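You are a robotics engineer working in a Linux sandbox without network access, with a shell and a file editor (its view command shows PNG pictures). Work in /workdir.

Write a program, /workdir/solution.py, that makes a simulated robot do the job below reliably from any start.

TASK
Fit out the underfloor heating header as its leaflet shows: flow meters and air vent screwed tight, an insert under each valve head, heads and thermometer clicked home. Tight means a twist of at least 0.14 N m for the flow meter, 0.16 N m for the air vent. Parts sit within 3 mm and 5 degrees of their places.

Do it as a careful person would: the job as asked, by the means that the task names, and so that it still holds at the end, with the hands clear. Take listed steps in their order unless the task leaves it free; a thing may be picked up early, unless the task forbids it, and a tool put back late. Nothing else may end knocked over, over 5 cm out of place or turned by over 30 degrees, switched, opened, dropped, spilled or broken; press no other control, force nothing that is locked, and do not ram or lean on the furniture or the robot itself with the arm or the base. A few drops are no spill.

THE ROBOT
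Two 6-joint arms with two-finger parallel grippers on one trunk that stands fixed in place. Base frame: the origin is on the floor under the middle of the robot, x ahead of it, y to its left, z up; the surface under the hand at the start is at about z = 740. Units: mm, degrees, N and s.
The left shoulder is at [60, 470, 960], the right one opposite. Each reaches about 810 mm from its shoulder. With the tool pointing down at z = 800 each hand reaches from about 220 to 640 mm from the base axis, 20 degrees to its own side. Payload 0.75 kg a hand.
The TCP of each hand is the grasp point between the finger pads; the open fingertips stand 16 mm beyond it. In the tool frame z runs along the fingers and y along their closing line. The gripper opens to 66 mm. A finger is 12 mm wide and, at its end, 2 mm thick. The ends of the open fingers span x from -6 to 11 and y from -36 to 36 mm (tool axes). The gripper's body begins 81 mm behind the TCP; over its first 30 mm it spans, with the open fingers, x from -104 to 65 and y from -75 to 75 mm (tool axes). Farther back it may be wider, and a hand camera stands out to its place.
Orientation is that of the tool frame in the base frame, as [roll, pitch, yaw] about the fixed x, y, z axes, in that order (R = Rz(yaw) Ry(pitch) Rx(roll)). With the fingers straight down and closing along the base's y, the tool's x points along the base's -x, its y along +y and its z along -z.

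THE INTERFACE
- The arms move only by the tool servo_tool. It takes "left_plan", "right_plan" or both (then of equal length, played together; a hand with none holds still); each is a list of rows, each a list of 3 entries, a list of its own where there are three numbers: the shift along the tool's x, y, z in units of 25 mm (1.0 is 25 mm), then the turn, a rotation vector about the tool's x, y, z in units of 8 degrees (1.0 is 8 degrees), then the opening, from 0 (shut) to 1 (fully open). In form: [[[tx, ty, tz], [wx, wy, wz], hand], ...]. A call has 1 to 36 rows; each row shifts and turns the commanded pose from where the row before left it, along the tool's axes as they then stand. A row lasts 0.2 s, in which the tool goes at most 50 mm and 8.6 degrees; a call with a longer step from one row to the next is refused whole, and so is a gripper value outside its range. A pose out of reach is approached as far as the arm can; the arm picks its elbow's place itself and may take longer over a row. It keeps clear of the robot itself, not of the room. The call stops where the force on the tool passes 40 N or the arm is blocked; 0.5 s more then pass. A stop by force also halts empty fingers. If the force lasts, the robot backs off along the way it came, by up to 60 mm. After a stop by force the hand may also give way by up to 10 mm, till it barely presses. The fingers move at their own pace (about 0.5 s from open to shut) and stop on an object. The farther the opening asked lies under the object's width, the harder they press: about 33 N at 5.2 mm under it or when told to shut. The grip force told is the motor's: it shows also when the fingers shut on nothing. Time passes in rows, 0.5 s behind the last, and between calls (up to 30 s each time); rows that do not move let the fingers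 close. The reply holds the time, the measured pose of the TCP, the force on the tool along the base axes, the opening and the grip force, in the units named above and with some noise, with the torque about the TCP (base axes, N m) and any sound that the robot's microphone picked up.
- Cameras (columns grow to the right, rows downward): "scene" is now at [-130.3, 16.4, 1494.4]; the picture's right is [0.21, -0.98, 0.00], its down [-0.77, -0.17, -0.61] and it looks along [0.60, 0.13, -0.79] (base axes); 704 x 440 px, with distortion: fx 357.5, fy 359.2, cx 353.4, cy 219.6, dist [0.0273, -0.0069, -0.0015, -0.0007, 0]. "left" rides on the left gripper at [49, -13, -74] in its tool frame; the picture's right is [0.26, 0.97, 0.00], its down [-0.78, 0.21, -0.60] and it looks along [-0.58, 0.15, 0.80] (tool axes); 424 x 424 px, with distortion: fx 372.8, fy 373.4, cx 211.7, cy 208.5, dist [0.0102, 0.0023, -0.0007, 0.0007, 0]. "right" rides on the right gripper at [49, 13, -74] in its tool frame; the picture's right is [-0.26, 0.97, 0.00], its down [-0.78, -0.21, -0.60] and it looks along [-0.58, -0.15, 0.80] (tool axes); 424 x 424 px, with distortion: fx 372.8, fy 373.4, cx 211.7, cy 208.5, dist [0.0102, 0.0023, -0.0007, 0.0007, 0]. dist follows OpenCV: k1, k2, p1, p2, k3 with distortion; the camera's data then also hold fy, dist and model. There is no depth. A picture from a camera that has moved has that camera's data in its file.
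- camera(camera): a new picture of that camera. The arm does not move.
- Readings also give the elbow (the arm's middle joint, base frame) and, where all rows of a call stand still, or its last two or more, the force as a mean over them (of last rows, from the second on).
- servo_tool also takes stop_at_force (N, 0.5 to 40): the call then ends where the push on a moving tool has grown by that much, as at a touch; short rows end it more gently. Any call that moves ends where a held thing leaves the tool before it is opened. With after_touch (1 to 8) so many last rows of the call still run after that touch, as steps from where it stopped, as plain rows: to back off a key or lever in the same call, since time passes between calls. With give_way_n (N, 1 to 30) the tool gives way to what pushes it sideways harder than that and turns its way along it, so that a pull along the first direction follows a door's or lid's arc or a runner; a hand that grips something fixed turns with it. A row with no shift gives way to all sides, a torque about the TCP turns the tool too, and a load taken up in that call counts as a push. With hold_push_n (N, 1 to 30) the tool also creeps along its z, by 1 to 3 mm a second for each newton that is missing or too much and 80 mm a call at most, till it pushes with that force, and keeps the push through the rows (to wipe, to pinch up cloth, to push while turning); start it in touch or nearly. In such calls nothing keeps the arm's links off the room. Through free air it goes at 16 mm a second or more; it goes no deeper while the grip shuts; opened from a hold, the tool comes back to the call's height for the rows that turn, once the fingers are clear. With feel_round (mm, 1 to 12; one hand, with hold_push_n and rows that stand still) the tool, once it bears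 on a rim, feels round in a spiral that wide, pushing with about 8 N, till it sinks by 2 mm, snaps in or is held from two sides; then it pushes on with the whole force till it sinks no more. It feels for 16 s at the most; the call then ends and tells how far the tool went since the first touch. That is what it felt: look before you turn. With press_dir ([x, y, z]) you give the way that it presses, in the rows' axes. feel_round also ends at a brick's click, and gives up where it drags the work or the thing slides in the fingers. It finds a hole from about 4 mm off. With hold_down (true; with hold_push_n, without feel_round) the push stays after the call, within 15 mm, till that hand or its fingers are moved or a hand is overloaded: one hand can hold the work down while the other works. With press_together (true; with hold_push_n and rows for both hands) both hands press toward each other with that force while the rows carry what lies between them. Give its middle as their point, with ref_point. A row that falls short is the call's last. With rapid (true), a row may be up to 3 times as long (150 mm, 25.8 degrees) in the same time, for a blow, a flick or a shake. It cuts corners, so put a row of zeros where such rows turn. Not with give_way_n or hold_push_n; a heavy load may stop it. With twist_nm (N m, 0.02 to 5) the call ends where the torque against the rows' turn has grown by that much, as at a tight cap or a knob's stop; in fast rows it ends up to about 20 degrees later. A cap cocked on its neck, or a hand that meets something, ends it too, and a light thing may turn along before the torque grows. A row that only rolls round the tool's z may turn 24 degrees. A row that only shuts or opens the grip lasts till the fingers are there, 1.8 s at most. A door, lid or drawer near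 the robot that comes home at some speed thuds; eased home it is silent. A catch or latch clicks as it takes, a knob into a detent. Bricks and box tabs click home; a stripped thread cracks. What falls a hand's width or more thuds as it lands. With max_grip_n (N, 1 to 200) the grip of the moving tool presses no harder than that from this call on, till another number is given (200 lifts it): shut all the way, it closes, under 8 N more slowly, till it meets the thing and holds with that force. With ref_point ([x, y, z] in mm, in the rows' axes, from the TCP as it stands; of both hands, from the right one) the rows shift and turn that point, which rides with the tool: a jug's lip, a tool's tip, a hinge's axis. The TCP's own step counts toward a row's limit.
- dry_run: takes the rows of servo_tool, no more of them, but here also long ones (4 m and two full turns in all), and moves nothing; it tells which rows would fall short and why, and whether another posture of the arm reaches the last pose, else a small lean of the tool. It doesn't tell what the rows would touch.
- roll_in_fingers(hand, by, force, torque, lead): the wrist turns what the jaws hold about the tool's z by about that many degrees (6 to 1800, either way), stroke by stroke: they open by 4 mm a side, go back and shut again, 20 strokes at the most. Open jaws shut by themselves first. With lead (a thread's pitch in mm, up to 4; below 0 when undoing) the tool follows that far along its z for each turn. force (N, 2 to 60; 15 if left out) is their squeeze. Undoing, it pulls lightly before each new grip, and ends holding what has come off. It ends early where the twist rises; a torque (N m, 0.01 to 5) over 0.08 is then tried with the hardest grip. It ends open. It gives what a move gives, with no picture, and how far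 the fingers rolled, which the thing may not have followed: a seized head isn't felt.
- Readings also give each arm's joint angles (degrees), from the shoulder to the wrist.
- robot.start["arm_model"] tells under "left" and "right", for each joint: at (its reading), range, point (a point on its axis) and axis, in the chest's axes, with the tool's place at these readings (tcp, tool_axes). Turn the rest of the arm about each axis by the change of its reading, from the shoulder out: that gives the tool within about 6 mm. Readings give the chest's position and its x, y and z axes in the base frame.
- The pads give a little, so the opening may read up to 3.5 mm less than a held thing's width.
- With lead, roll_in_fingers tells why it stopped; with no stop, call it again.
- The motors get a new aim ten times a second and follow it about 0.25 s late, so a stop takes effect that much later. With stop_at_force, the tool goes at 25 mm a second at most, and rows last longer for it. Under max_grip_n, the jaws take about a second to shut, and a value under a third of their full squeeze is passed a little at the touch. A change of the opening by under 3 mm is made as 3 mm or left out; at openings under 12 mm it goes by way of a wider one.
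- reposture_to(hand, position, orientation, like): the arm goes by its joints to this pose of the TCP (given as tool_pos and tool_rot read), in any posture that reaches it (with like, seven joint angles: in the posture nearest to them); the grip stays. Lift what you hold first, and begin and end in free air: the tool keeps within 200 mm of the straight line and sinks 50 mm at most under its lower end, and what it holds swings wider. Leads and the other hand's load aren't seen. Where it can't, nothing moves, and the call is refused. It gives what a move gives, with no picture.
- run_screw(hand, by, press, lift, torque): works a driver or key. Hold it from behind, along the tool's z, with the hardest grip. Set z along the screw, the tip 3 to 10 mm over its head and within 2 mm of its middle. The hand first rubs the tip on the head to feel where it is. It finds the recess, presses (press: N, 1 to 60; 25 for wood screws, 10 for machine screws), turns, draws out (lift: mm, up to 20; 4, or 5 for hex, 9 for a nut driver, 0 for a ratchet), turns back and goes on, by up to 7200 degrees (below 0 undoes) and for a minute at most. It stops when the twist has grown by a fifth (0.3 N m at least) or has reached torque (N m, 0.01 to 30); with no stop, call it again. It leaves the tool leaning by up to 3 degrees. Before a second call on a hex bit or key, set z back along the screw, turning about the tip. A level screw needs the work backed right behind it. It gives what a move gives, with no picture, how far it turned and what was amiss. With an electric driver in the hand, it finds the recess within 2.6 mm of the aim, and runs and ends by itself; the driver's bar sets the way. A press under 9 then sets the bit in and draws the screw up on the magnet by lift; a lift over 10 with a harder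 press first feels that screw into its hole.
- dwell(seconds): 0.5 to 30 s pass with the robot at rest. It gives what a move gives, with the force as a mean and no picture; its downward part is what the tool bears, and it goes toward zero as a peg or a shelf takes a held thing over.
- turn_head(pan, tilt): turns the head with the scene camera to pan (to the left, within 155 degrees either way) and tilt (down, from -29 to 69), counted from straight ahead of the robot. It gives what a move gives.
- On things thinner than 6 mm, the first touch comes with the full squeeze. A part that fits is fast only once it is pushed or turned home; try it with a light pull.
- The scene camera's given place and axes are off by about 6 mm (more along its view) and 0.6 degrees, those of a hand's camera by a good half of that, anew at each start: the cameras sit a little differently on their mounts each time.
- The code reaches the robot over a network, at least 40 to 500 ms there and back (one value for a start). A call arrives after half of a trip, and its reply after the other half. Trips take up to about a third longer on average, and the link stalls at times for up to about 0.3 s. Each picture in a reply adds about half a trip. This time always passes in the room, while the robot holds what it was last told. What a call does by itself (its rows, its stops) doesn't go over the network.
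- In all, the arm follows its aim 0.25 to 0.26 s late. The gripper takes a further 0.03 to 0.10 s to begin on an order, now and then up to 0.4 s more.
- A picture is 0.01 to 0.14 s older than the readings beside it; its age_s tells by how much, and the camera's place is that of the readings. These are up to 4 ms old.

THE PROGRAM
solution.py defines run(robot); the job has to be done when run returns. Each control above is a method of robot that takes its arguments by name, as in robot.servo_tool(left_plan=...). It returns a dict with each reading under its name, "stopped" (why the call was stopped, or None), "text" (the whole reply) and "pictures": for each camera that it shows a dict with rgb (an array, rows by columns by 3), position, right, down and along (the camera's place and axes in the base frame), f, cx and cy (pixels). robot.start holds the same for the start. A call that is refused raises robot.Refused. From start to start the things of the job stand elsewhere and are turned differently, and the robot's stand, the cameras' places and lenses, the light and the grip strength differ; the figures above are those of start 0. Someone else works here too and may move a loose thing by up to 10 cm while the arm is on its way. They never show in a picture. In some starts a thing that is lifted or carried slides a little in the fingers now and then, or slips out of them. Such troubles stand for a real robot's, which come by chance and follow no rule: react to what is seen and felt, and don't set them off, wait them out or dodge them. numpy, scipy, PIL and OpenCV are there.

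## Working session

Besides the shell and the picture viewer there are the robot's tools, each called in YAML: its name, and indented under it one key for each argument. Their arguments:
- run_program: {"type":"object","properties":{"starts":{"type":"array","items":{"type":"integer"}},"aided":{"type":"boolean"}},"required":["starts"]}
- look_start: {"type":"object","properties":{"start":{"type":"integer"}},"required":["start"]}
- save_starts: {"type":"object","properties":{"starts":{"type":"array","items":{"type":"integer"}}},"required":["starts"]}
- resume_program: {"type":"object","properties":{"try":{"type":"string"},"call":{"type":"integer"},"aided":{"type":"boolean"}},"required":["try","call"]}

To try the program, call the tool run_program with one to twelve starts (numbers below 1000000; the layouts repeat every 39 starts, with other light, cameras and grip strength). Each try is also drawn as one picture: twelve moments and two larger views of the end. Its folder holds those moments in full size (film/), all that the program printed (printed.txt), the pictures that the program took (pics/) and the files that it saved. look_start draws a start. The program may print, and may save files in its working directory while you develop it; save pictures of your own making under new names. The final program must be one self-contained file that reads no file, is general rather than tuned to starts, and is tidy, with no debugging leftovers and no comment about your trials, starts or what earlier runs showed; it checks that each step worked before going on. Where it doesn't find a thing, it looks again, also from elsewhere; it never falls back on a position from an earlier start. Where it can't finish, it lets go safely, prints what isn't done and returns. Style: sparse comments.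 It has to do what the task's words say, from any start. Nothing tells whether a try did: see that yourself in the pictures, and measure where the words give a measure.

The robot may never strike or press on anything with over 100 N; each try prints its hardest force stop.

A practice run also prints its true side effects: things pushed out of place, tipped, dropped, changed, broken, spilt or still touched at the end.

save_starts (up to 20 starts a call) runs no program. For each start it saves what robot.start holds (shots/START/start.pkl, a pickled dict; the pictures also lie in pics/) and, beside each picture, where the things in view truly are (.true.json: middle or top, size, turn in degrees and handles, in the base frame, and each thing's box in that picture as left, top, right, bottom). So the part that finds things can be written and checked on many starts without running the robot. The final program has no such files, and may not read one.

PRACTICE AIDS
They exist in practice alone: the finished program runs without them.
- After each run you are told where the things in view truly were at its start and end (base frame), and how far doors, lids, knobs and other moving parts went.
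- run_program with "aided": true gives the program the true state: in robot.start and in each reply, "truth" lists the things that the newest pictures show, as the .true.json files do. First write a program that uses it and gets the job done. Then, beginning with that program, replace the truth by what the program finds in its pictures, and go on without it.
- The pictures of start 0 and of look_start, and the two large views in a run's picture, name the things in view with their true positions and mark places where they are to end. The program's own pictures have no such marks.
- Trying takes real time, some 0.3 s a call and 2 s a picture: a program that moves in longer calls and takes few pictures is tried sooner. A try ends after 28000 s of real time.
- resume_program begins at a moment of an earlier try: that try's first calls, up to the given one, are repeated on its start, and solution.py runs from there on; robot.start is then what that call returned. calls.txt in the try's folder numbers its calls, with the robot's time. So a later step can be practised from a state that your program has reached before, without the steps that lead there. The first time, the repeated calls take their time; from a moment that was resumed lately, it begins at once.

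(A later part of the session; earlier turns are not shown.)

```bash
cd /workdir && cat src/h_plan.py src/c_things.py
```

```text
# ---------------------------------------------------------------- choosing grips

SPINS = np.arange(0, 360, 10.0)
SPARES = ((14, 0.0), (9, 0.5), (5, 1.5))
REGRASP, TWIDDLE = 4.0, 1.5
FINGERTIP = np.array([7.5, 0, 16.2])


def grip_pose(slant, height, depth):
    """The tool in a part's frame. At slant 0 it comes from the top; above 0 its camera faces the part's lower end."""
    R = about(EY, -np.asarray(slant)) @ np.diag([-1.0, 1, -1])
    return pose(R, np.multiply.outer(height, EZ) - 2 * R[..., 0] - np.asarray(depth)[..., None] * R[..., 2])


class Grips:
    """Ways to hold a kind of part, with a cost for being less safe; those that `fit` suit the header."""

    def __init__(self, kind):
        slants = np.r_[np.arange(20, 66, 3), np.arange(-150, 20, 10), np.arange(70, 151, 10)]
        slant, which, depth = grid(slants, range(len(kind.grips)), (4, 7, 10, 13)).T
        height, width = np.array(kind.grips)[which].T
        G = grip_pose(slant, height, depth)
        ok = [gaps(apply(T, hull(w + 1, 1)[0]), [Body(kind.pieces)], 3).min() > -0.3 for T, w in zip(G, width)]
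        self.G, self.width, self.slant = G[ok], width[ok], slant[ok]
        self.fit = (self.slant >= 20) & (self.slant <= 65) & (self.width == width[0])
        self.cost = (0.3 * which + ((depth - 4) / 7) ** 2 + (width != width[0]))[ok]
        self.cost[self.fit] += ((self.slant[self.fit] - (22 if kind is THERMOMETER else 42)) / 30) ** 2


grips_of = functools.lru_cache(None)(Grips)


def strain(arm, *poses):
    """A cost that grows as any of these poses nears the arm's limits."""
    Q = np.array([arm.solve(T) for T in poses])
    ease = np.where(np.ptp(Q, axis=0).max(-1) < 70, arm.ease(Q).min(0), -99)
    stretch = np.maximum(50 - Q[..., 2].min(0), 0) / 10
    return np.where(ease > -3, 2 * np.exp(-np.maximum(ease, -3) / 4) + stretch ** 2, np.inf)


def squeeze(room):
    """A cost that grows as the room round the hand runs out."""
    return np.where(room > -5, 3 * np.exp(-np.maximum(room, -5) / 1.7), np.inf)


def cheapest(bound, extra, limit=np.inf):
    """The least of bound + extra(index), and its index; `extra` is asked only where it can matter."""
    order, best = np.argsort(bound, axis=None), (limit, None)
    for k in range(0, len(order), 100):
        i = order[k:k + 100]
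        i = i[bound.flat[i] < best[0]]
        if not len(i):
            break
        total = bound.flat[i] + extra(*np.unravel_index(i, bound.shape))
        if total.min() < best[0]:
            best = total.min(), np.unravel_index(i[total.argmin()], bound.shape)
    return best


def rooms(arm, T, openings, bodies):
    room = np.zeros(len(T))
    for opening in np.unique(openings):
        room[openings == opening] = arm.room(T[openings == opening], bodies, opening, cap=9)
    return room


def table_strain(arm, T):
    """The cost of taking or leaving a thing on the table at these poses of the tool."""
    cost, slope = np.full(T.shape[:-2], np.inf), np.abs(T[..., 2, 1])
    ok = (slope < 0.72) & (T[..., 2, 2] < -0.35)
    cost[ok] = strain(arm, T[ok], T[ok] @ BACK, shifted(T[ok], 60 * EZ)) + 3 * slope[ok] ** 2 + 1 + T[ok][:, 2, 2]
    return cost


def seat_costs(arm, kind, seat, G, bodies, spins=SPINS):
    """The cost of seating a part with each of these grips, for each turn of the grip round the part."""
    T = spun(shifted(seat, kind.thread * EZ), spins) @ G[:, None]
    cost = strain(arm, T, shifted(T, 45 * EZ), T @ BACK) + 3 * (angle(T[..., :3, 2], -EZ) > 75)
    ok = cost < min(cost.min() + 6, np.inf)
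    cost[~ok] = np.inf
    if ok.any():
        cost[ok] += squeeze(arm.room(np.stack([T[ok], T[ok] @ BACK]), bodies, kind.grips[0][1] + 7, cap=9).min(0))
    return cost


def onward_costs(arm, kind, seat, bodies):
    """The same for all grips of a kind. The thermometer is best taken so that it goes in the right way round."""
    grips = grips_of(kind)
    cost = np.full((len(grips.G), len(SPINS)), np.inf)
    cost[grips.fit] = seat_costs(arm, kind, seat, grips.G[grips.fit], bodies)
    best = cost.min(1, keepdims=True)
    return np.minimum(cost, best + TWIDDLE) if kind is THERMOMETER else np.broadcast_to(best, cost.shape)


def levelled(part):
    """The part's pose, turned round its axis so that x points down where that is free to choose."""
    if part.kind is THERMOMETER:
        return part.T
    return spun(part.T, bearing(-part.T[2, :3]))


class Pick:
    """The best way for an arm to take a part, given what it costs to go on with each grip.

    It is `ready` if the hand already stands before the part."""

    def __init__(self, arm, part, onward, bodies, limit=np.inf):
        grips = grips_of(part.kind)
        self.arm, self.part = arm, part
        T = spun(levelled(part), SPINS) @ grips.G[:, None]
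        bound = grips.cost[:, None] + onward + part.tries + 4 * max(0.7 - part.quality, 0) + np.zeros(len(SPINS))
        away = inv(arm.T) @ T @ BACK
        near = (norm(away[..., :3, 3], axis=-1) < 25) & (np.trace(away[..., :3, :3], axis1=-2, axis2=-1) > 2.9)
        bound += 0.6 * ~near
        bound[bound < limit] += table_strain(arm, T[bound < limit])
        spare, care = np.array(SPARES).T

        def extra(g, k, s):
            openings = grips.width[g] + spare[s]
            room = rooms(arm, T[g, k], openings, bodies)
            ok = room > -5
            room[ok] = np.minimum(room[ok], rooms(arm, T[g, k][ok] @ pose(None, [0, 0, -25]), openings[ok], bodies))
            return squeeze(room)

        self.cost, index = cheapest(bound[..., None] + care, extra, limit)
        if index is None:
            self.cost = np.inf
        else:
            g, k, s = index
            self.T, self.width, self.opening = T[g, k], grips.width[g], grips.width[g] + spare[s]
            self.ready = near[g, k]
            dbg_set(self, slant=grips.slant[g], g=g, onward=np.broadcast_to(onward, bound.shape)[g, k])


def plan_pick(parts, onward, bodies_but, limit=25.0):
    """The best pick of any of the parts, be it one after which the part has to be taken anew. `onward` is by arm."""
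    best = None
    for part, arm in itertools.product(parts, onward):
        pick = Pick(arm, part, onward[arm], bodies_but(part), limit)
        if pick.cost < limit:
            best, limit = pick, pick.cost
    least = min(cost.min() for cost in onward.values()) + REGRASP
    for part, arm in itertools.product(parts, onward) if least < limit else ():
        detour = least + 2 * part.moves + 0.7 * (onward[arm].min() + REGRASP > least + 1)
        pick = Pick(arm, part, detour, bodies_but(part), limit)
        if pick.cost < limit:
            best, limit = pick, pick.cost
    return best


def plan_put(arm, part, held, spots, onward, bodies):
    """Where to lay a held part down so that it can be taken again with a grip that suits the header."""
    kind = part.kind
    lies = np.concatenate([kind.resting(tilt, np.arange(0, 360 if tilt % 180 else 1, 30.0)[:, None], spots[None])
                           .reshape(-1, 4, 4) for tilt in kind.rests])
    Q = spun(lies[:, None], np.arange(0, 360, 5.0)[None])
    puts = table_strain(arm, Q @ inv(held))
    T = Q[np.arange(len(Q)), puts.argmin(1)]
    bound = puts.min(1)
    ok = np.isfinite(bound)
    if ok.any():
        bound[ok] += squeeze(arm.room(T[ok] @ inv(held), bodies, arm.width + 12, cap=9))
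    grips, again = grips_of(kind), np.full(len(T), np.inf)
    for other, cost in onward.items():
        cost = cost + grips.cost[:, None]
        g = np.flatnonzero(cost.min(1) < cost.min() + 2.5)
        g = g[np.unique(grips.slant[g], return_index=True)[1]][::2]
        for k in np.flatnonzero(bound < 12) if len(g) else ():
            tools = spun(levelled(Part(kind, T[k])), SPINS[::2]) @ grips.G[g, None]
            again[k] = min(again[k], (table_strain(other, tools) + cost[g, ::2]).min())
    least = min(cost.min() for cost in onward.values())

    def extra(ks):
        direct = [min(Pick(a, Part(kind, T[k]), cost, bodies, least + 10).cost for a, cost in onward.items()) for k in ks]
        return np.minimum(direct, least + 12)

    order = np.argsort(bound + np.minimum(again, least + 12))[:12]
    total = bound[order] + extra(order)
    return T[order[total.argmin()]] if np.isfinite(total.min()) else None


def longest_swing(arms, part, bodies, elbow, least, daring):
    """The arm, the grip and the two ends of the longest swing round a standing part."""
    width, options, best = part.kind.grips[0][1], [], (least, None)
    heights = [h for h, w in part.kind.grips if w == width]
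    steepest, ideal, leeway = (19, 22, 60) if part.kind is THERMOMETER else (25, 40, 150)
    for arm, slant, height, depth in itertools.product(arms, range(steepest, 66, 3), heights, (6, 10)):
        spins, G = bearing(part.foot - arm.chain.shoulder) + span(70, 2.0), grip_pose(slant, height, depth)
        Q = arm.solve(spun(pose(None, part.foot), spins) @ G)
        ok = (arm.ease(Q) > -2 * daring) & (Q[:, 2] > elbow)
        merit = 1 - 0.1 * (height != heights[0]) - 0.15 * (depth > 6) - abs(slant - ideal) / leeway
        options.append((min(2 * ok.sum(), 80) * merit, merit, arm, G, spins, ok))
    for most, merit, arm, G, spins, ok in sorted(options, key=lambda o: -o[0]):
        if most > best[0]:
            ok[ok] = arm.room(spun(pose(None, part.foot), spins[ok]) @ G, bodies, width + 9, cap=5) > 1 - daring
            for a, b in spins[np.flatnonzero(np.diff(np.r_[0, ok, 0])).reshape(-1, 2) - [0, 1]]:
                if min(b - a, 80) * merit > best[0]:
                    best = min(b - a, 80) * merit, (arm, G, (a + b) / 2 + np.array([1, -1]) * min(b - a, 84) / 2)
    return best[1]


def plan_strokes(arms, part, bodies):
    """The same, with the elbow well bent and with room to spare where that can be had."""
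    for demands in ((48, 42, 0), (42, 32, 0), (0, 17, 0), (0, 14, 1), (0, 11, 2), (0, 8, 3), (0, 5, 4)):
        found = longest_swing(arms, part, bodies, *demands)
        if found:
            return found
    raise Trouble("there is no room to turn the %s" % part.kind.name)


def plan_press(arms, kind, seat, bodies, avoid=()):
    """The arm, its pose with the fingertips on a seated part's face, and the pose from which it sees the part."""
    slants, best = np.arange(20, 63, 6.0), (np.inf,)
    G = grip_pose(slants, kind.grips[0][0], 0 * slants + 4)
    V = spun(seat, SPINS) @ G[:, None] @ BACK
    T = spun(seat, SPINS) @ pose(G[:, :3, :3], kind.face[0] * EZ - G[:, :3, :3] @ FINGERTIP)[:, None]
    for arm in arms:
        bound = strain(arm, T, shifted(T, 25 * EZ), V) + slants[:, None] / 60
        bound += np.minimum(angle(T[..., :3, 2], arm.T[:3, 2]) / 40 + norm(V[..., :3, 3] - arm.T[:3, 3], axis=-1) / 300, 1)
        for z in avoid:
            bound += 3 * (angle(T[..., :3, 2], z) < 20)

        def extra(s, k):
            return squeeze(arm.room(T[s, k], bodies, kind.face[1], cap=9)) + squeeze(arm.room(V[s, k], bodies, OPEN, cap=9))

        cost, index = cheapest(bound, extra, best[0])
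        if index:
            best = cost, arm, T[index], V[index]
    if len(best) == 1:
        raise Trouble("there is no room to press the %s" % kind.name)
    return best[1:]
# ---------------------------------------------------------------- the things of the job

TOP = 740.0
RIM, FLOW_X, RETURN_X = 82.0, 42.0, -42.0
LOOPS_Y, END_Y = (85.0, 30.0, -25.0), -95.0


def header_pieces():
    """The header, from the middle of its board on the table; x away from the robot."""
    pieces = [box(WOOD, (-85.2, 85.2), (-149.9, 149.9), (0, 12)),
              box(RED, (-2.5, 10.5), (-5, 65), (12, 12.4)), box(BLUE, (-80.5, -69.4), (-130, -60), (12, 12.4)),
              box(STEEL, (-66, 66), (105, 121), (12, 33.8)), box(STEEL, (-66, 66), (-68, -52), (12, 33.8))]
    for x, band, mouths in ((FLOW_X, RED, [(23.8, 14.8)] * 3 + [(21.8, 11.1)]),
                            (RETURN_X, BLUE, [(28.1, 17)] * 3 + [(18, 9.3)])):
        bar = along([x, 0, 45], EY)
        pieces += [Round(STEEL, -121.8, 124.8, 34, at=bar), Round(band, 104, 123, 34.4, at=bar),
                   nut(BRASS, 124.8, 145.9, 41.1, bar), nut(BRASS, -131.7, -121.8, 35.6, bar)]
        for y, (outer, inner) in zip(LOOPS_Y + (END_Y,), mouths):
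            pieces += rod(BRASS, 53, RIM, outer, 0, 1.2, pose(None, [x, y, 0]), (inner, 1.18, BORE))
        for y in LOOPS_Y:
            outlet = along([x, y, 45], np.sign(x) * EX)
            pieces += [nut(BRASS, 14.6, 23.9, 23.6, outlet), Round(BRASS, 23.9, 36, 17, at=outlet)]
    return pieces + [Round(BRASS, 60.3, 69.8, 35.9, at=pose(None, [RETURN_X, y, 0])) for y in LOOPS_Y]


HEADER = header_pieces()
LEAFLET = [Facets(PAPER, [(x, y, z) for x, z in ((116, 0), (268, 265), (312, 265), (312, 0)) for y in (-210, 210)])]
BENCH = [box(TABLE, (-250, 310), (-800, 800), (-30, 0))]
NEIGHBOURS = [box(OTHER, (-130, 40), (505, 800), (0, 35)), box(OTHER, (35, 110), (505, 620), (0, 85)),
              box(OTHER, (-130, 420), (610, 900), (0, 190)), box(OTHER, (-100, 30), (-800, -495), (0, 30)),
              box(OTHER, (-100, 110), (-900, -660), (0, 190)), box(OTHER, (310, 420), (-800, 800), (0, 40)),
              Facets(OTHER, apply(pose(None, [0, -738, 0]), LEAFLET[0].corners))]
STAND = [box(OTHER, (0, 193), (-700, 700), (600, 843))]
BLOCKS = [[box(WOOD, (-55, 55), (-80, 80), (0, 20))], [box(WOOD, (-25, 25), (-62.5, 62.5), (0, 22))]]


class Kind:
    """A turned part; z runs from its lower end to its top.

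    A grip is (z, diameter), the best one first; `rests` are the tilts at which it lies still on a table.
    A part that is pushed home has a `face`: the height of the ring to press on, and the opening that meets it."""

    def __init__(self, name, pieces, grips, rests, seated, x, ys, face=None):
        self.name, self.pieces, self.grips, self.rests, self.face = name, pieces, grips, rests, face
        self.thread = 0.0 if face else 4.5
        self.places = [np.array([x, y, seated]) for y in ys]
        self.length = max(p.middle[2] + np.ptp(p.z) / 2 for p in pieces)
        self.width = 2 * max(p.r.max() for p in pieces)
        self.middle = grips[0][0] * EZ
        self.skin = np.vstack([apply(p.at, r * heading(np.arange(0, 360, 30.0)) + z * EZ)
                               for p in pieces if np.ptp(p.z) > 1 for z, r in zip(p.z, p.r)])
        self.sides = self.side_views()

    def side_views(self):
        """Points, their materials and the area that show from each 10 degrees between above and below."""
        views = []
        for R in about(EY, np.arange(0, 181, 10.0)):
            rays = unit(grid(span(50, 1.3), span(22, 1.3), [-400]) @ R.T)
            eye = self.middle + 400 * R[:, 2]
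            depth, stuff, _, _ = cast([Body(self.pieces)], eye, rays)
            image = stuff.reshape(len(span(50, 1.3)), -1).astype(np.uint8)
            even = cv2.morphologyEx(image, cv2.MORPH_GRADIENT, np.ones((3, 3))).ravel() == 0
            hits = np.flatnonzero(np.isfinite(depth) & even)
            i = hits[np.linspace(0, len(hits) - 1, 64).astype(int)]
            views.append((eye + depth[i, None] * rays[i] - self.middle, stuff[i], np.isfinite(depth).sum() * 1.3 ** 2))
        return [np.array(x) for x in zip(*views)]

    def resting(self, tilt, yaw=0.0, spot=(0, 0, 0)):
        """Its pose when it lies with its middle over a spot."""
        R = about(EY, tilt)
        lift = -((self.skin - self.middle) @ R[2]).min()
        return pose(about(EZ, yaw), spot) @ pose(R, lift * EZ - R @ self.middle)


METER = Kind("flow meter",
             rod(BRASS, 0, 14, 13.4, 1.15) + rod(RED, 14, 36, 26, 0.8, 0.8) + rod(GLASS, 36, 72, 15, 0, 2)
             + [Round(BLACK, z - 0.35, z + 0.35, 15.2) for z in 42.3 + 6 * np.arange(5)],
             [(25, 26), (29, 26), (52, 15)], [90], 68, FLOW_X, LOOPS_Y)
VENT = Kind("air vent",
            rod(BRASS, 0, 14, 9.7, 0.7) + [Vague(BRASS, 14, 22, 21)] + rod(BRASS, 22, 62.3, 31.9, 2, 1)
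            + rod(BLACK, 62.3, 71, 9.9, 0, 0.6),
            [(40, 32), (33, 32), (50, 32)], [90], 68, FLOW_X, [END_Y])
INSERT = Kind("valve insert",
              rod(BRASS, 0, 18, 15.6, 1.15) + [Round(BLACK, 5, 7.1, 15.75)] + rod(BRASS, 18, 28, 22, 0.8, 0.8)
              + rod(STEEL, 28, 35.8, 3.5),
              [(23, 22), (25, 22)], [0, 80], 64, RETURN_X, LOOPS_Y, (28, 10))
HEAD = Kind("valve head",
            [Round(WHITE, -46.8, -0.2, 40, at=pose(about(EX, 180)), bore=(30, 0.1, GREY)), Round(GREY, 3, 9, 40.2),
             Round(WHITE, 46.8, 50, 40, 33.4, rims=[1])] + rod(BLUE, 50, 53.8, 17.5, 0, 1),
            [(28, 40), (36, 40)], [90, 0, 180], 70, RETURN_X, LOOPS_Y, (50, 24))
THERMOMETER = Kind("thermometer",
                   rod(STEEL, 0, 15.7, 8.3) + rod(BLACK, 15.7, 29.9, 40, 0.6, 1.7)
                   + [Round(WHITE, 29.8, 30, 36.6, rims=[1]), Round(BLACK, 30, 30.02, 3.5, rims=[1])],
                   [(22, 40), (24, 40)], [0, 43, 90, 180], 66, RETURN_X, [END_Y], (30, 20))
TRIANGLE = Facets(BLUE, [(x, y, z) for x, y in ((6.7, 0), (14.6, 5), (14.6, -5)) for z in (29, 30.02)])
KINDS = [METER, VENT, INSERT, HEAD, THERMOMETER]


class Part(Body):
    def __init__(self, kind, T):
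        super().__init__(kind.pieces, T)
        self.kind, self.quality, self.tries, self.moves, self.views = kind, 1.0, 0, 0, ()

    @property
    def middle(self):
        return apply(self.T, self.kind.middle)

    @property
    def axis(self):
        return self.T[:3, 2]

    @property
    def foot(self):
        return self.T[:3, 3]


def fingers(opening, back=-34.8, grow=0.0):
    """Both fingers in the tool frame, from their tips to z = back."""
    tip = np.array([(x, y, 16.2 + grow) for x in (-2.4 - grow, 7.5 + grow) for y in (-grow, 1.8 + grow)])
    root = np.array([(x, y, -34.8) for x in (-20.6 - grow, 17.7 + grow) for y in (5.0 - grow, 24.4 + grow)])
    corners = np.vstack([tip, tip + (root - tip) * (16.2 - back) / 51]) + [0, opening / 2, 0]
    return [Facets(HAND, corners * [1, s, 1]) for s in (1, -1)]
```

```bash
cd /workdir && cat src/g_find.py; cat tmp/sm.py tmp/tt.py
```

```text
# ---------------------------------------------------------------- finding loose things

# material: log brightness, warmth and purpleness as against the table, and their spreads
TONES = {
    TABLE: (-0.1, 0.03, 0.0, 0.28, 0.07, 0.035), BRASS: (-0.2, 1.25, -0.55, 0.4, 0.33, 0.18),
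    BORE: (-1.2, 2.1, -0.8, 0.5, 0.6, 0.35), STEEL: (0.2, 0.39, -0.03, 0.48, 0.2, 0.08),
    RED: (-0.25, 1.4, 0.92, 0.35, 0.3, 0.25), BLUE: (-0.27, -0.6, 0.14, 0.36, 0.27, 0.09),
    WOOD: (0.05, 0.82, -0.16, 0.45, 0.1, 0.05), WHITE: (0.72, 0.29, -0.01, 0.27, 0.08, 0.035),
    GREY: (0.0, 0.29, -0.01, 0.33, 0.09, 0.04), BLACK: (-0.8, 0.28, 0.0, 0.5, 0.14, 0.06),
    GLASS: (0.33, 0.28, 0.01, 0.22, 0.1, 0.06), PAPER: (0.6, 0.33, -0.02, 0.45, 0.12, 0.06),
    HAND: (-0.8, 0.35, -0.01, 0.4, 0.12, 0.05), MAT: (-0.1, 0.29, -0.39, 0.28, 0.08, 0.05),
    OTHER: (0.0, 0.5, 0.0, 0.9, 0.7, 0.45),
}
TONE = np.array([TONES[m] for m in sorted(TONES)], np.float32)
TONE_AXES = np.array([[1 / 3, 1, 1], [1 / 3, 0, -2], [1 / 3, -1, 1]], np.float32)
TABLE_TONE = np.array([4.5, -0.19, -0.02], np.float32)


class Evidence:
    """How much better each material explains a view's colours than the things known to be there, from -1 to 1."""

    def __init__(self, view, bodies):
        self.view, shape = view, tuple((view.size[::-1] + 1) // 2)
        self.rays = view.rays(2.0 * grid(range(shape[0]), range(shape[1]))[:, ::-1])
        depth, stuff, _, _ = (x.reshape(shape) for x in cast(bodies + view.cover, view.eye, self.rays))
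        self.depth = cv2.erode(np.where(stuff == OTHER, 0, depth).astype(np.float32), np.ones((3, 3)))
        tone = np.log(view.rgb[::2, ::2] + 4) @ TONE_AXES - TABLE_TONE
        for reach in (0.3, 0.15):
            table = (stuff == TABLE) & np.all(np.abs(tone) < [3 * reach, reach, 0.1], -1)
            if table.sum() > 300:
                tone -= np.median(tone[table], 0)
        likely = -3.5 * np.log1p(np.square((tone[:, :, None] - TONE[:, :3]) / TONE[:, 3:]).sum(-1) / 4)
        likely -= np.log(TONE[:, 3:]).sum(1)
        known = np.dstack([cv2.dilate((stuff == m).astype(np.uint8), np.ones((3, 3))) > 0 for m in range(len(TONE))])
        known[..., BRASS] |= known[..., STEEL] | known[..., BORE]
        known[..., [TABLE, MAT]] = True
        usual = np.maximum(np.where(known, likely, -99).max(-1), likely[..., OTHER] - 1)
        self.gain = np.tanh((likely - np.maximum(usual, likely[..., WOOD])[..., None]) / 3)
        self.gain[..., WOOD] = np.tanh((likely[..., WOOD] - np.maximum(usual, likely[..., BRASS])) / 3)
        self.gain[..., TABLE] = -self.gain[..., [BRASS, RED, BLUE, WHITE, GLASS, BLACK]].max(-1)

    def cover(self, parts):
        """Keeps the colours of these parts from counting for anything behind them."""
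        self.depth = np.minimum(self.depth, cast(parts, self.view.eye, self.rays)[0].reshape(self.depth.shape))

    def at(self, P, stuff):
        """The gain at these points, and how much it counts."""
        X = (P - self.view.eye) @ self.view.T[:3, :3]
        uv, distance = self.view.pixels(X), norm(X, axis=-1)
        u, v = np.moveaxis(np.clip(np.round(uv / 2), 0, np.array(self.depth.shape[::-1]) - 1).astype(int), -1, 0)
        shown = self.view.inside(uv) & (X[..., 2] > 20) & (distance < self.depth[v, u] + 6)
        return self.gain[v, u, stuff], shown * np.minimum(self.view.f[0] / distance, 1.5) ** 2

    def sees(self, P, rim=0):
        X = (P - self.view.eye) @ self.view.T[:3, :3]
        return self.view.inside(self.view.pixels(X), -rim) & (X[..., 2] > 20)


def fused(proofs, P, stuff):
    gain, weight = np.moveaxis([proof.at(P, stuff) for proof in proofs], 1, 0)
    return (gain * weight).sum(0) / (weight.sum(0) + 0.02)


def likeness(kind, poses, proofs, stuff=None):
    """How well the colours suit a part (or that material) at each pose, from -1 to 1, and how much of it is seen."""
    middles, axes = apply(poses, kind.middle[None])[:, 0], poses[:, :3, 2]
    total, seen, best = np.zeros((3, len(poses)))
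    for proof in proofs:
        i = np.flatnonzero(proof.sees(middles, 90))
        to = unit(proof.view.eye - middles[i])
        y = unit(np.cross(axes[i], to))
        k = np.round(angle(axes[i], to) / 10).astype(int)
        P = middles[i, None] + kind.sides[0][k] @ np.stack([np.cross(y, axes[i]), y, axes[i]], 1)
        gain, weight = proof.at(P, kind.sides[1][k] if stuff is None else stuff)
        total[i] += (gain * weight).mean(1)
        seen[i] += weight.mean(1)
        best[i] = np.maximum(best[i], (weight > 0).mean(1))
    return np.array([total / (seen + 0.02), best])


def refit(part, proofs, others, doubt=4.0, rise=2.5, lean=6.0):
    """Fits a part that is off by about `doubt` mm in the best views of it, and rates the result."""
    ring = part.middle + 12 * heading(np.arange(0, 360, 60))
    views = [p.view for p in sorted(proofs, key=lambda p: -p.at(ring, 0)[1].sum())[:3] if p.sees(part.middle, 20)]
    part.quality = 0.0
    if views:
        scale = min(v.f[0] / norm(v.eye - part.middle) for v in views)
        passes = [(r, r * 0.6) for r in (18, 10, 6) if r < 2.5 * doubt * scale] + [(4, 2.2), (3, 1.5)]
        agreement = fit(part, views, others, (doubt, doubt, rise, lean, lean, 2 * lean), passes, pose(None, part.middle))[0]
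        like, shown = likeness(part.kind, part.T[None], proofs)[:, 0]
        part.quality = (like + 1.5 * min(agreement, 0.65)) / 2 * min(shown / 0.65, 1)
    return part


def candidates(kind, proofs, spots, others, count):
    """The likeliest parts of a kind that lie on these spots."""
    colours = np.argsort(-np.bincount(kind.sides[1].ravel()))[:1 + (kind is THERMOMETER)]
    poses, found = [], []
    for tilt in kind.rests:
        height = apply(kind.resting(tilt), kind.middle)
        seeds = spots[np.max([fused(proofs, spots + height, m) for m in colours], 0) > 0.15]
        yaws = np.arange(0, 360 if tilt % 180 else 1, 15.0)
        poses.append(kind.resting(tilt, yaws[:, None], seeds[None]).reshape(-1, 4, 4))
    poses = np.concatenate(poses)
    like, shown = np.concatenate([likeness(kind, p, proofs) for p in np.array_split(poses, len(poses) // 4000 + 1)], 1)
    scores, middles = like * np.minimum(shown / 0.65, 1), apply(poses, kind.middle[None])[:, 0]
    while len(found) < count and scores.max(initial=0) > 0.25:
        here = norm(middles - middles[scores.argmax()], axis=1) < 0.8 * kind.width
        tried, local = [], np.where(here, scores, -1)
        while local.max() > 0.7 * scores.max() and len(tried) < 4:
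            T = poses[local.argmax()]
            local[angle(poses[:, :3, 2], T[:3, 2]) < 35] = -1
            tried.append(refit(Part(kind, T), proofs, others))
        found.append(max(tried, key=lambda part: part.quality))
        scores[here] = -1
    return found


def overlap(a, b):
    core = apply(a.T, np.linspace(0.2, 0.8, 5)[:, None] * a.kind.length * EZ)
    return gaps(core, [b]).min() < 2


def find_parts(proofs, spots, others):
    """The parts that may lie on these spots, the better and larger ones first."""
    found = [p for kind in KINDS for p in candidates(kind, proofs, spots, others, len(kind.places) + 3) if p.quality > 0.5]
    return sorted(found, key=lambda p: -p.quality * p.kind.sides[2].max() ** 0.3)


def read_dial(part, proofs, others):
    """Turns a thermometer's x axis to its blue triangle. Returns whether that is seen."""
    P = grid(span(18, 0.5), span(18, 0.5), [part.kind.length])
    P = P[norm(P[:, :2], axis=1) < 18]
    above = [p for p in proofs if angle(p.view.eye - part.middle, part.axis) < 72 and p.sees(part.middle)]
    blue = P[fused(above, apply(part.T, P), BLUE) > 0.3] if above else []
    if len(blue) > 30:
        dial = Body(part.pieces + [TRIANGLE], spun(part.T, bearing(np.median(blue, 0))))
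        view = min((p.view for p in above), key=lambda v: norm(v.eye - part.middle))
        face = dial.T @ pose(None, part.kind.length * EZ)
        fit(dial, [view], others, (0.5, 0.5, 0.5, 0.5, 0.5, 8), ((6, 4), (4, 2.5), (3, 1.5)), face)
        part.T = spun(part.T, bearing(dial.T[:3, 0] @ part.T[:3, :3]))
    return len(blue) > 30


def find_blocks(proofs, frame, others):
    """The wooden blocks on the table."""
    xs, ys = np.arange(-250, 260, 3.0), span(470, 3.0)
    P = apply(frame, grid(xs, ys, [20]))
    mask = (fused(proofs, P, WOOD) > 0.2) & (gaps(P - 12 * EZ, others[:2]) > 2)
    mask = cv2.morphologyEx(mask.reshape(len(xs), -1).astype(np.uint8), cv2.MORPH_OPEN, np.ones((5, 5)))
    count, labels = cv2.connectedComponents(mask)
    found = [(0.25, None)] * len(BLOCKS)
    for label in range(1, count):
        cells = np.argwhere(labels == label)
        (x, y), size, yaw = cv2.minAreaRect((3.0 * cells + [xs[0], ys[0]]).astype(np.float32))
        for k, pieces in enumerate(BLOCKS):
            full = np.ptp(pieces[0].corners, axis=0)[:2]
            if 0.4 < 9 * len(cells) / full.prod() < 1.4:
                block = Body(pieces, frame @ pose(about(EZ, yaw + 90 * (size[0] > size[1])), [x, y, 0]))
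                views = [p.view for p in proofs if p.sees(block.T[:3, 3], 30)]
                agreement = fit(block, views, others, (10, 10, 1, 0.3, 0.3, 8), ((16, 10), (8, 5), (5, 3), (3, 1.5)))[0]
                found[k] = max(found[k], (agreement, block), key=lambda f: f[0])
    return [block for _, block in found if block]
import sys,pickle,re,glob,os,numpy as np
def summary(run):
    L=open(run+'/log.txt').read().split('\n'); out=[]; cur=None
    for l in L:
        w=l.split()
        if len(w)<2: continue
        if w[1]=='==': cur=dict(n=w[0],name=w[-2][:4]+w[-1],picks=0,puts=0,probes=0,press=0,strokes=0,ev=[],st=''); out.append(cur)
        elif w[1]=='END': print(' ',l)
        elif cur is None:
            if w[1] in('calibrated','!!') or 'Error' in l: print(' ',l[:150])
        elif w[1]=='shut': cur['picks']+=1
        elif w[1]=='put': cur['puts']+=1
        elif w[1]=='set': cur['probes']+=1
        elif w[1]=='press': cur['press']+=1
        elif w[1]=='stroke': cur['strokes']+=1
        elif w[1]=='rise': cur['st2']='rise '+w[2]
        elif w[1]=='survey': cur['ev'].append(w[0]+' search'+w[2])
        elif w[1]=='stands': cur['st']=' '.join(w[2:-2 if 'ther' not in cur['name'] else None])
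        elif w[1]=='TROUBLE': cur['ev'].append(l[:90])
        elif w[1]=='!!': cur['ev'].append(re.sub(r'\(.*','',l)[:60].replace('!! ','').replace(' stopped in row ','S').replace('heard: ',''))
        elif w[1:3]==['in','hand']:
            x=[abs(float(v.strip('[]'))) for v in w[5:11]]
            if max(x[:3])>2.5 or max(x[3:5])>5 or float(w[3])<.4: cur['ev'].append('%s slid %s %s'%(w[0],w[3],' '.join(w[5:11])))
        elif 'Error' in l or 'Refused' in l or 'Exit' in l: cur['ev'].append(l[:200])
    for c in out: print('  %s %s pk%d pt%d pr%d ps%d st%d %s %s'%(c['n'],c['name'],c['picks'],c['puts'],c['probes'],c['press'],c['strokes'],c['st'],c.get('st2','')),'; '.join(c['ev'])[:600])
    last={}
    for n,k,a,r in pickle.load(open(run+'/log.pkl','rb')):
        for t in r.get('truth') or []:
            if t['centre'][2]>815 and t['name'] in('flow meter','air vent','valve insert','valve head','thermometer'): last[(t['name'].split()[-1][:3],round(t['centre'][0]/3),round(t['centre'][1]/3))]=(n,t)
    best={}
    for k,(n,t) in sorted(last.items(),key=lambda x:-x[1][0]):
        if sum(b[0]==k[0] for b in best)<(1 if k[0] in('ven','the') else 3) and not any(b[0]==k[0] and abs(b[2]-k[2])<9 for b in best): best[k]=t
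    if best: print('  true:',' '.join('%s z%.0f t%d%s'%(k[0],t['centre'][2],t['tilt'],' y%d'%t['yaw'] if k[0]=='the' else '') for k,t in sorted(best.items())))
for a in sys.argv[1:]:
    for run in sorted(glob.glob('/workdir/runs/%s*'%a)): print(os.path.basename(run)); summary(run)
import sys,pickle
run,name=sys.argv[1],sys.argv[2]; last={}
for n,k,a,r in pickle.load(open('/workdir/runs/%s/log.pkl'%run,'rb')):
    for t in r.get('truth') or []:
        if name in t['name'] and t['centre'][2]>815 and t['centre'][2]<852:
            key=round(t['centre'][1]/27); v=(t['centre'],t['tilt'],t['foot_top_z'],t['yaw'])
            if last.get(key)!=v: print(n,*v); last[key]=v
```

```bash
cd /workdir && ls runs | tail -14; ls runs/030_start28 runs/030_start28/film; awk '$1>=965 && $1<=1060' runs/030_start28/log.txt | cut -c1-220 | head -90
```

```text
028_start8
029_start4
030_start17
030_start18
030_start19
030_start20
030_start21
030_start22
030_start23
030_start25
030_start26
030_start27
030_start28
030_start4
runs/030_start28:
calls.txt
film
film.png
log.pkl
log.txt
pics
printed.txt
snaps.pkl
solution.py
state

runs/030_start28/film:
00_0s.png
01_103s.png
02_173s.png
03_371s.png
04_717s.png
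05_1092s.png
06_1353s.png
07_1856s.png
08_2529s.png
09_3286s.png
10_3651s.png
11_4256s.png
967   follow valve head 0.97 -0.95 0.92 [0.3 0.2 -0.4]
967  pick right [300.2 -225.3 759.9] slant 59 cost 1.35 0.01 open 14.00 True
971   close 0.96 [-0.1 -0.1 0.1] 0.49
973   at grip [-0.1 -0.3 -0.2 -0.0 -0.0 -0.2]
975   shut 39.00 32.50
976 !! stopped in row 8 (right hand): the held thing left the tool; the commanded pose is now the measured one
976 TROUBLE the valve head is not in the hand 
976 == valve head 2
976 @ begin t 2662.00 cpu 220.58
980 survey 3 0.98
989   follow thermometer 0.79 -0.84 1.00 [-0.4 -0.0 -0.6]
989   new valve head 0.93 [293.9 -223.1 759.5] [1.0 0.2 -0.0]
989  pick right [293.9 -223.1 759.5] slant 65 cost 2.17 0.01 open 14.00 False
992   follow valve head 0.97 -0.94 0.94 [-0.2 0.5 0.8]
992  pick right [293.7 -222.6 760.2] slant 65 cost 1.79 0.01 open 14.00 True
996   close 0.96 [0.0 -0.1 -0.2] 0.10
998   at grip [-0.0 0.5 0.8 0.1 -0.0 0.1]
1000   shut 39.00 31.50
1002     in hand 0.75 slid [-0.9 0.3 1.0 0.1 -0.5 0.0] slant 64.45 w 39.00
1002   seat cost 0.03 0.00
1002 @ held t 2726.50 cpu 233.76
1003 !! stopped in row 8 (right hand): the held thing left the tool; the commanded pose is now the measured one
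1003 TROUBLE the arm was stopped on its way 
1003 == valve head 2
1003 @ begin t 2730.30 cpu 233.99
1004 !! heard: thud, thud
1004 survey 3 0.94
1012   follow thermometer -0.13 0.03 1.00 [0.4 1.8 0.0]
1012   new thermometer 0.89 [353.9 -166.5 757.2] [-0.5 -0.5 0.7]
1012 survey 3 0.98
1018   follow thermometer 0.83 -0.87 1.00 [-0.1 -0.2 -0.4]
1018 survey 12 0.95
1045   follow thermometer 0.86 -0.88 1.00 [-0.3 -0.0 0.5]
1045 survey 12 0.95
```

```bash
cd /workdir && python3 tmp/sm.py 030 | cut -c1-330 | grep -v "calibrated" | awk '/^030|END|true:|TROUBLE|!!|thud|slid|search/' | head -110
```

```text
030_start17
  1053 END t 2498.40 cpu 177.54
  443 vent0 pk1 pt0 pr1 ps0 st18 0.34 [-0.2 -0.5 0.5] tilt 0.27 rise 0.38 448 search3
  true: hea z837 t1 hea z837 t0 hea z837 t0 ins z822 t0 ins z822 t0 ins z822 t0 met z844 t0 met z844 t0 met z844 t0 the z821 t1 y-90 ven z844 t0
030_start18
  1057 END t 2312.30 cpu 174.34
  205 mete1 pk1 pt0 pr1 ps0 st18 0.49 [-0.4 0.0 -0.1] tilt 0.20 rise 0.23 210 search3
  994 ther0 pk1 pt0 pr1 ps1 st0 0.64 [-0.0 0.5 -0.6] tilt 0.51 spin 0.40  1008 slid 0.79 [-0.9 0.7 2.5 -6.0 0.3 -1.2]; 1045 snap
  true: hea z837 t0 hea z837 t0 hea z837 t0 ins z822 t0 ins z822 t0 ins z822 t0 met z844 t0 met z844 t0 met z844 t0 the z821 t0 y-90 ven z844 t0
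030_start19
  1139 END t 2627.80 cpu 157.34
  753 inse0 pk1 pt0 pr1 ps2 st0 0.31 [0.0 -0.0 0.1] tilt 0.34  757 search3; 768 search3
  true: hea z837 t0 hea z837 t0 hea z837 t0 ins z822 t0 ins z822 t0 ins z822 t0 met z844 t0 met z844 t0 met z844 t0 the z821 t0 y-90 ven z844 t0
030_start20
  1233 END t 3038.20 cpu 199.38
  433 mete0 pk2 pt1 pr1 ps0 st18 0.49 [-0.2 -0.1 -0.1] tilt 0.48 rise 0.29 452 slid 0.83 [3.0 0.2 -0.7 0.1 0.1 -0.0]
  587 vent0 pk1 pt0 pr1 ps0 st18 0.35 [-0.1 -0.2 0.1] tilt 0.24 rise 0.23 591 search3
  869 inse0 pk1 pt0 pr1 ps1 st0 0.35 [-0.1 -0.2 -0.1] tilt 1.12  872 search3
  true: hea z837 t0 hea z837 t1 hea z837 t0 ins z822 t0 ins z822 t0 ins z822 t1 met z844 t0 met z844 t0 met z844 t0 the z821 t0 y-90 ven z844 t0
030_start21
  1038 END t 2440.70 cpu 203.85
  true: hea z837 t0 hea z837 t0 hea z837 t0 ins z822 t0 ins z822 t2 ins z822 t0 met z844 t0 met z844 t0 met z844 t0 the z821 t0 y-92 ven z844 t0
030_start22
  1315 END t 3099.50 cpu 284.65
  657 inse2 pk1 pt0 pr0 ps0 st0   671S10 ; 671 TROUBLE the valve insert is not in the hand 
  671 inse2 pk1 pt0 pr1 ps1 st0 0.34 [0.0 -0.0 0.0] tilt 0.47  672 search3; 681 search3; 687 search12; 780S19 
  788 inse1 pk1 pt0 pr1 ps1 st0 0.38 [0.0 -0.0 -0.0] tilt 0.40  792 search3
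  1058 head2 pk0 pt0 pr0 ps0 st0   1064S6 ; 1067S3 ; 1068S16 ; 1069S18 ; 1070S16 ; 1070 TROUBLE the arm is stopped 
  1070 head2 pk0 pt0 pr0 ps0 st0   1080S4 ; 1081S9 ; 1082S9 ; 1083S9 ; 1083 TROUBLE the arm is stopped 
  1083 head2 pk0 pt0 pr0 ps0 st0   1092S4 ; 1094S5 ; 1095S9 ; 1096S9 ; 1097S9 ; 1097 TROUBLE the arm is stopped 
  1097 head2 pk0 pt0 pr0 ps0 st0   1107S3 ; 1108S9 ; 1109S9 ; 1110S9 ; 1110 TROUBLE the arm is stopped 
  1110 head2 pk0 pt0 pr0 ps0 st0   1119S3 ; 1121S6 ; 1122S9 ; 1123S9 ; 1124S9 ; 1124 TROUBLE the arm is stopped 
  1127 ther0 pk2 pt1 pr1 ps1 st0 0.56 [0.1 0.4 0.1] tilt 0.22 spin -0.01  1131 search3; 1219 snap
  true: hea z837 t0 hea z837 t0 hea z837 t0 ins z822 t0 ins z822 t0 ins z822 t0 met z844 t0 met z844 t0 met z844 t0 the z821 t0 y-91 ven z844 t0
030_start23
  1123 END t 2686.80 cpu 273.33
  700 inse0 pk2 pt1 pr1 ps1 st0 0.45 [-0.0 0.0 0.1] tilt 0.17  700 search13; 818S10 
  true: hea z837 t0 hea z837 t0 hea z837 t0 ins z822 t0 ins z822 t0 ins z822 t0 met z844 t0 met z844 t0 met z844 t0 the z821 t0 y-91 ven z844 t0
030_start25
  1159 END t 2564.80 cpu 174.22
  67 mete2 pk1 pt0 pr1 ps0 st18 0.61 [-0.0 -0.4 0.1] tilt 0.09 rise 0.34 82 slid 0.68 [1.1 0.4 3.0 -0.5 -0.4 0.0]
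  true: hea z837 t0 hea z837 t0 hea z837 t0 ins z822 t0 ins z822 t0 ins z822 t0 met z844 t0 met z844 t0 met z844 t0 the z821 t0 y-90 ven z844 t0
030_start26
  1057 END t 2554.60 cpu 169.99
  590 inse2 pk1 pt0 pr1 ps1 st0 0.42 [0.1 0.1 -0.3] tilt 0.28  608 slid 0.55 [-3.7 -0.4 1.1 0.6 -2.7 -0.1]
  724 inse0 pk1 pt0 pr1 ps1 st0 0.30 [-0.0 -0.1 -0.1] tilt 0.93  727 search3
  927 head2 pk1 pt0 pr1 ps1 st0 0.65 [-0.0 -0.2 -0.1] tilt 0.41  940 slid 0.77 [-4.3 0.1 1.7 0.1 0.8 0.0]; 983 snap
  true: hea z837 t0 hea z837 t0 hea z837 t0 ins z822 t0 ins z822 t0 ins z822 t0 met z844 t0 met z844 t0 met z844 t0 the z821 t0 y-91 ven z844 t0
030_start27
  1030 END t 2463.30 cpu 177.84
  61 mete2 pk1 pt0 pr1 ps0 st18 0.56 [-0.1 -0.1 -0.1] tilt 0.22 rise 0.32 64 search3
  true: hea z837 t0 hea z837 t0 hea z837 t0 ins z822 t1 ins z822 t0 ins z822 t0 met z844 t0 met z844 t0 met z844 t0 the z821 t0 y-90 ven z844 t0
030_start28
  1573 END t 4255.70 cpu 393.59
  646 inse1 pk1 pt0 pr1 ps0 st0 0.13 [0.5 -0.8 16.9] tilt 9.98  665 slid 0.55 [-3.8 0.0 1.9 -3.5 -0.1 0.3]; 684 TROUBLE the valve insert is not seen in its port 
  684 inse1 pk0 pt0 pr0 ps1 st0 0.39 [-0.1 0.1 0.2] tilt 0.73  684 search1
  717 inse0 pk1 pt0 pr0 ps0 st0   730S10 ; 730 TROUBLE the valve insert is not in the hand 
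  730 inse0 pk2 pt1 pr1 ps1 st0 0.51 [-0.0 0.0 -0.2] tilt 0.21  731 search3
  888 head1 pk1 pt0 pr1 ps1 st0 0.61 [0.0 -0.2 0.3] tilt 0.99  892 search3; 956 snap
  964 head2 pk1 pt0 pr0 ps0 st0   976S8 ; 976 TROUBLE the valve head is not in the hand 
  976 head2 pk1 pt0 pr0 ps0 st0   980 search3; 1003S8 ; 1003 TROUBLE the arm was stopped on its way 
  1003 head2 pk0 pt0 pr0 ps0 st0   1004 thud, thud; 1004 search3; 1012 search3; 1018 search12; 1045 search12; 1075 search13; 1105 TROUBLE no valve head is found that can be taken 
  1105 head2 pk0 pt0 pr0 ps0 st0   1105 search12; 1133 search13; 1163 TROUBLE no valve head is found that can be taken 
  1163 head2 pk0 pt0 pr0 ps0 st0   1163 search13; 1193 search12; 1219 TROUBLE no valve head is found that can be taken 
  1219 ther0 pk1 pt0 pr1 ps1 st0 0.72 [-0.0 -0.0 -1.7] tilt 0.76 spin 0.65  1267 snap; 1275 search1
  1278 head2 pk0 pt0 pr0 ps0 st0   1278 search13; 1309 search13; 1338 TROUBLE no valve head is found that can be taken 
  1338 head2 pk0 pt0 pr0 ps0 st0   1338 search11; 1362 search12; 1389 TROUBLE no valve head is found that can be taken 
  1389 head2 pk0 pt0 pr0 ps0 st0   1389 search13; 1419 search14; 1452 TROUBLE no valve head is found that can be taken 
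  1452 head2 pk0 pt0 pr0 ps0 st0   1452 search13; 1483 search13; 1511 TROUBLE no valve head is found that can be taken 
  1511 head2 pk0 pt0 pr0 ps0 st0   1511 search12; 1539 search13; 1570 TROUBLE no valve head is found that can be taken 
  true: hea z820 t90 hea z837 t0 hea z837 t0 ins z822 t0 ins z822 t0 ins z822 t0 met z844 t0 met z844 t0 met z844 t0 the z821 t0 y-89 ven z844 t0
030_start4
  1197 END t 2757.00 cpu 233.71
  310 mete0 pk1 pt0 pr1 ps0 st18 0.47 [-0.4 -0.1 -0.0] tilt 0.09 rise 0.33 323 slid 0.55 [-3.0 -0.2 1.3 -0.1 -0.4 0.0]
  435 vent0 pk2 pt1 pr1 ps0 st0 0.24 [-0.1 -0.0 3.2] tilt 1.48  449 slid 0.47 [2.9 -0.1 0.6 -0.1 -0.1 0.0]; 497 TROUBLE the air vent is not seen in its port 
  497 vent0 pk0 pt0 pr0 ps0 st0 0.22 [0.0 -0.3 2.9] tilt 2.72  500 search1; 509 TROUBLE the air vent is not seen in its port 
  509 vent0 pk0 pt0 pr0 ps0 st0 0.22 [-0.1 0.1 3.2] tilt 1.25  512 search1; 520 TROUBLE the air vent is not seen in its port 
  520 vent0 pk0 pt0 pr0 ps0 st0 0.23 [0.0 -0.2 2.9] tilt 2.96  523 search1; 531 TROUBLE the air vent is not seen in its port 
  531 vent0 pk0 pt0 pr0 ps0 st0 0.42 [0.1 -0.0 3.1] tilt 0.46  534 search1; 542 TROUBLE the air vent is not seen in its port ; 545 search1
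  687 inse0 pk1 pt0 pr1 ps1 st0 0.33 [0.1 -0.0 0.0] tilt 1.05  702 slid 0.51 [-0.8 0.0 2.7 -0.1 1.4 -0.0]
  819 head0 pk2 pt1 pr1 ps1 st0 0.64 [-0.3 0.3 0.4] tilt 0.36  823 search3; 906 snap
  979 ther0 pk1 pt0 pr1 ps1 st2 0.66 [0.4 0.3 -0.5] tilt 0.21 spin -0.81  993 slid 0.75 [2.6 -0.4 1.7 -0.2 -0.8 0.0]; 1014 search1; 1036 search1; 1055 snap
  1064 vent0 pk0 pt0 pr0 ps0 st0 0.22 [-0.0 -0.0 3.5] tilt 1.45  1068 TROUBLE the air vent is not seen in its port 
  1068 vent0 pk0 pt0 pr0 ps0 st0 0.19 [0.0 0.3 3.9] tilt 0.74  1071 search1; 1079 TROUBLE the air vent is not seen in its port 
  1079 vent0 pk0 pt0 pr0 ps0 st21 0.34 [0.2 0.3 -0.5] tilt 0.30 rise 0.47 1082 search1; 1152S3 
  true: hea z837 t0 hea z837 t1 hea z837 t0 ins z822 t0 ins z822 t0 ins z822 t0 met z844 t0 met z844 t0 met z844 t0 the z821 t0 y-91 ven z844 t0
```

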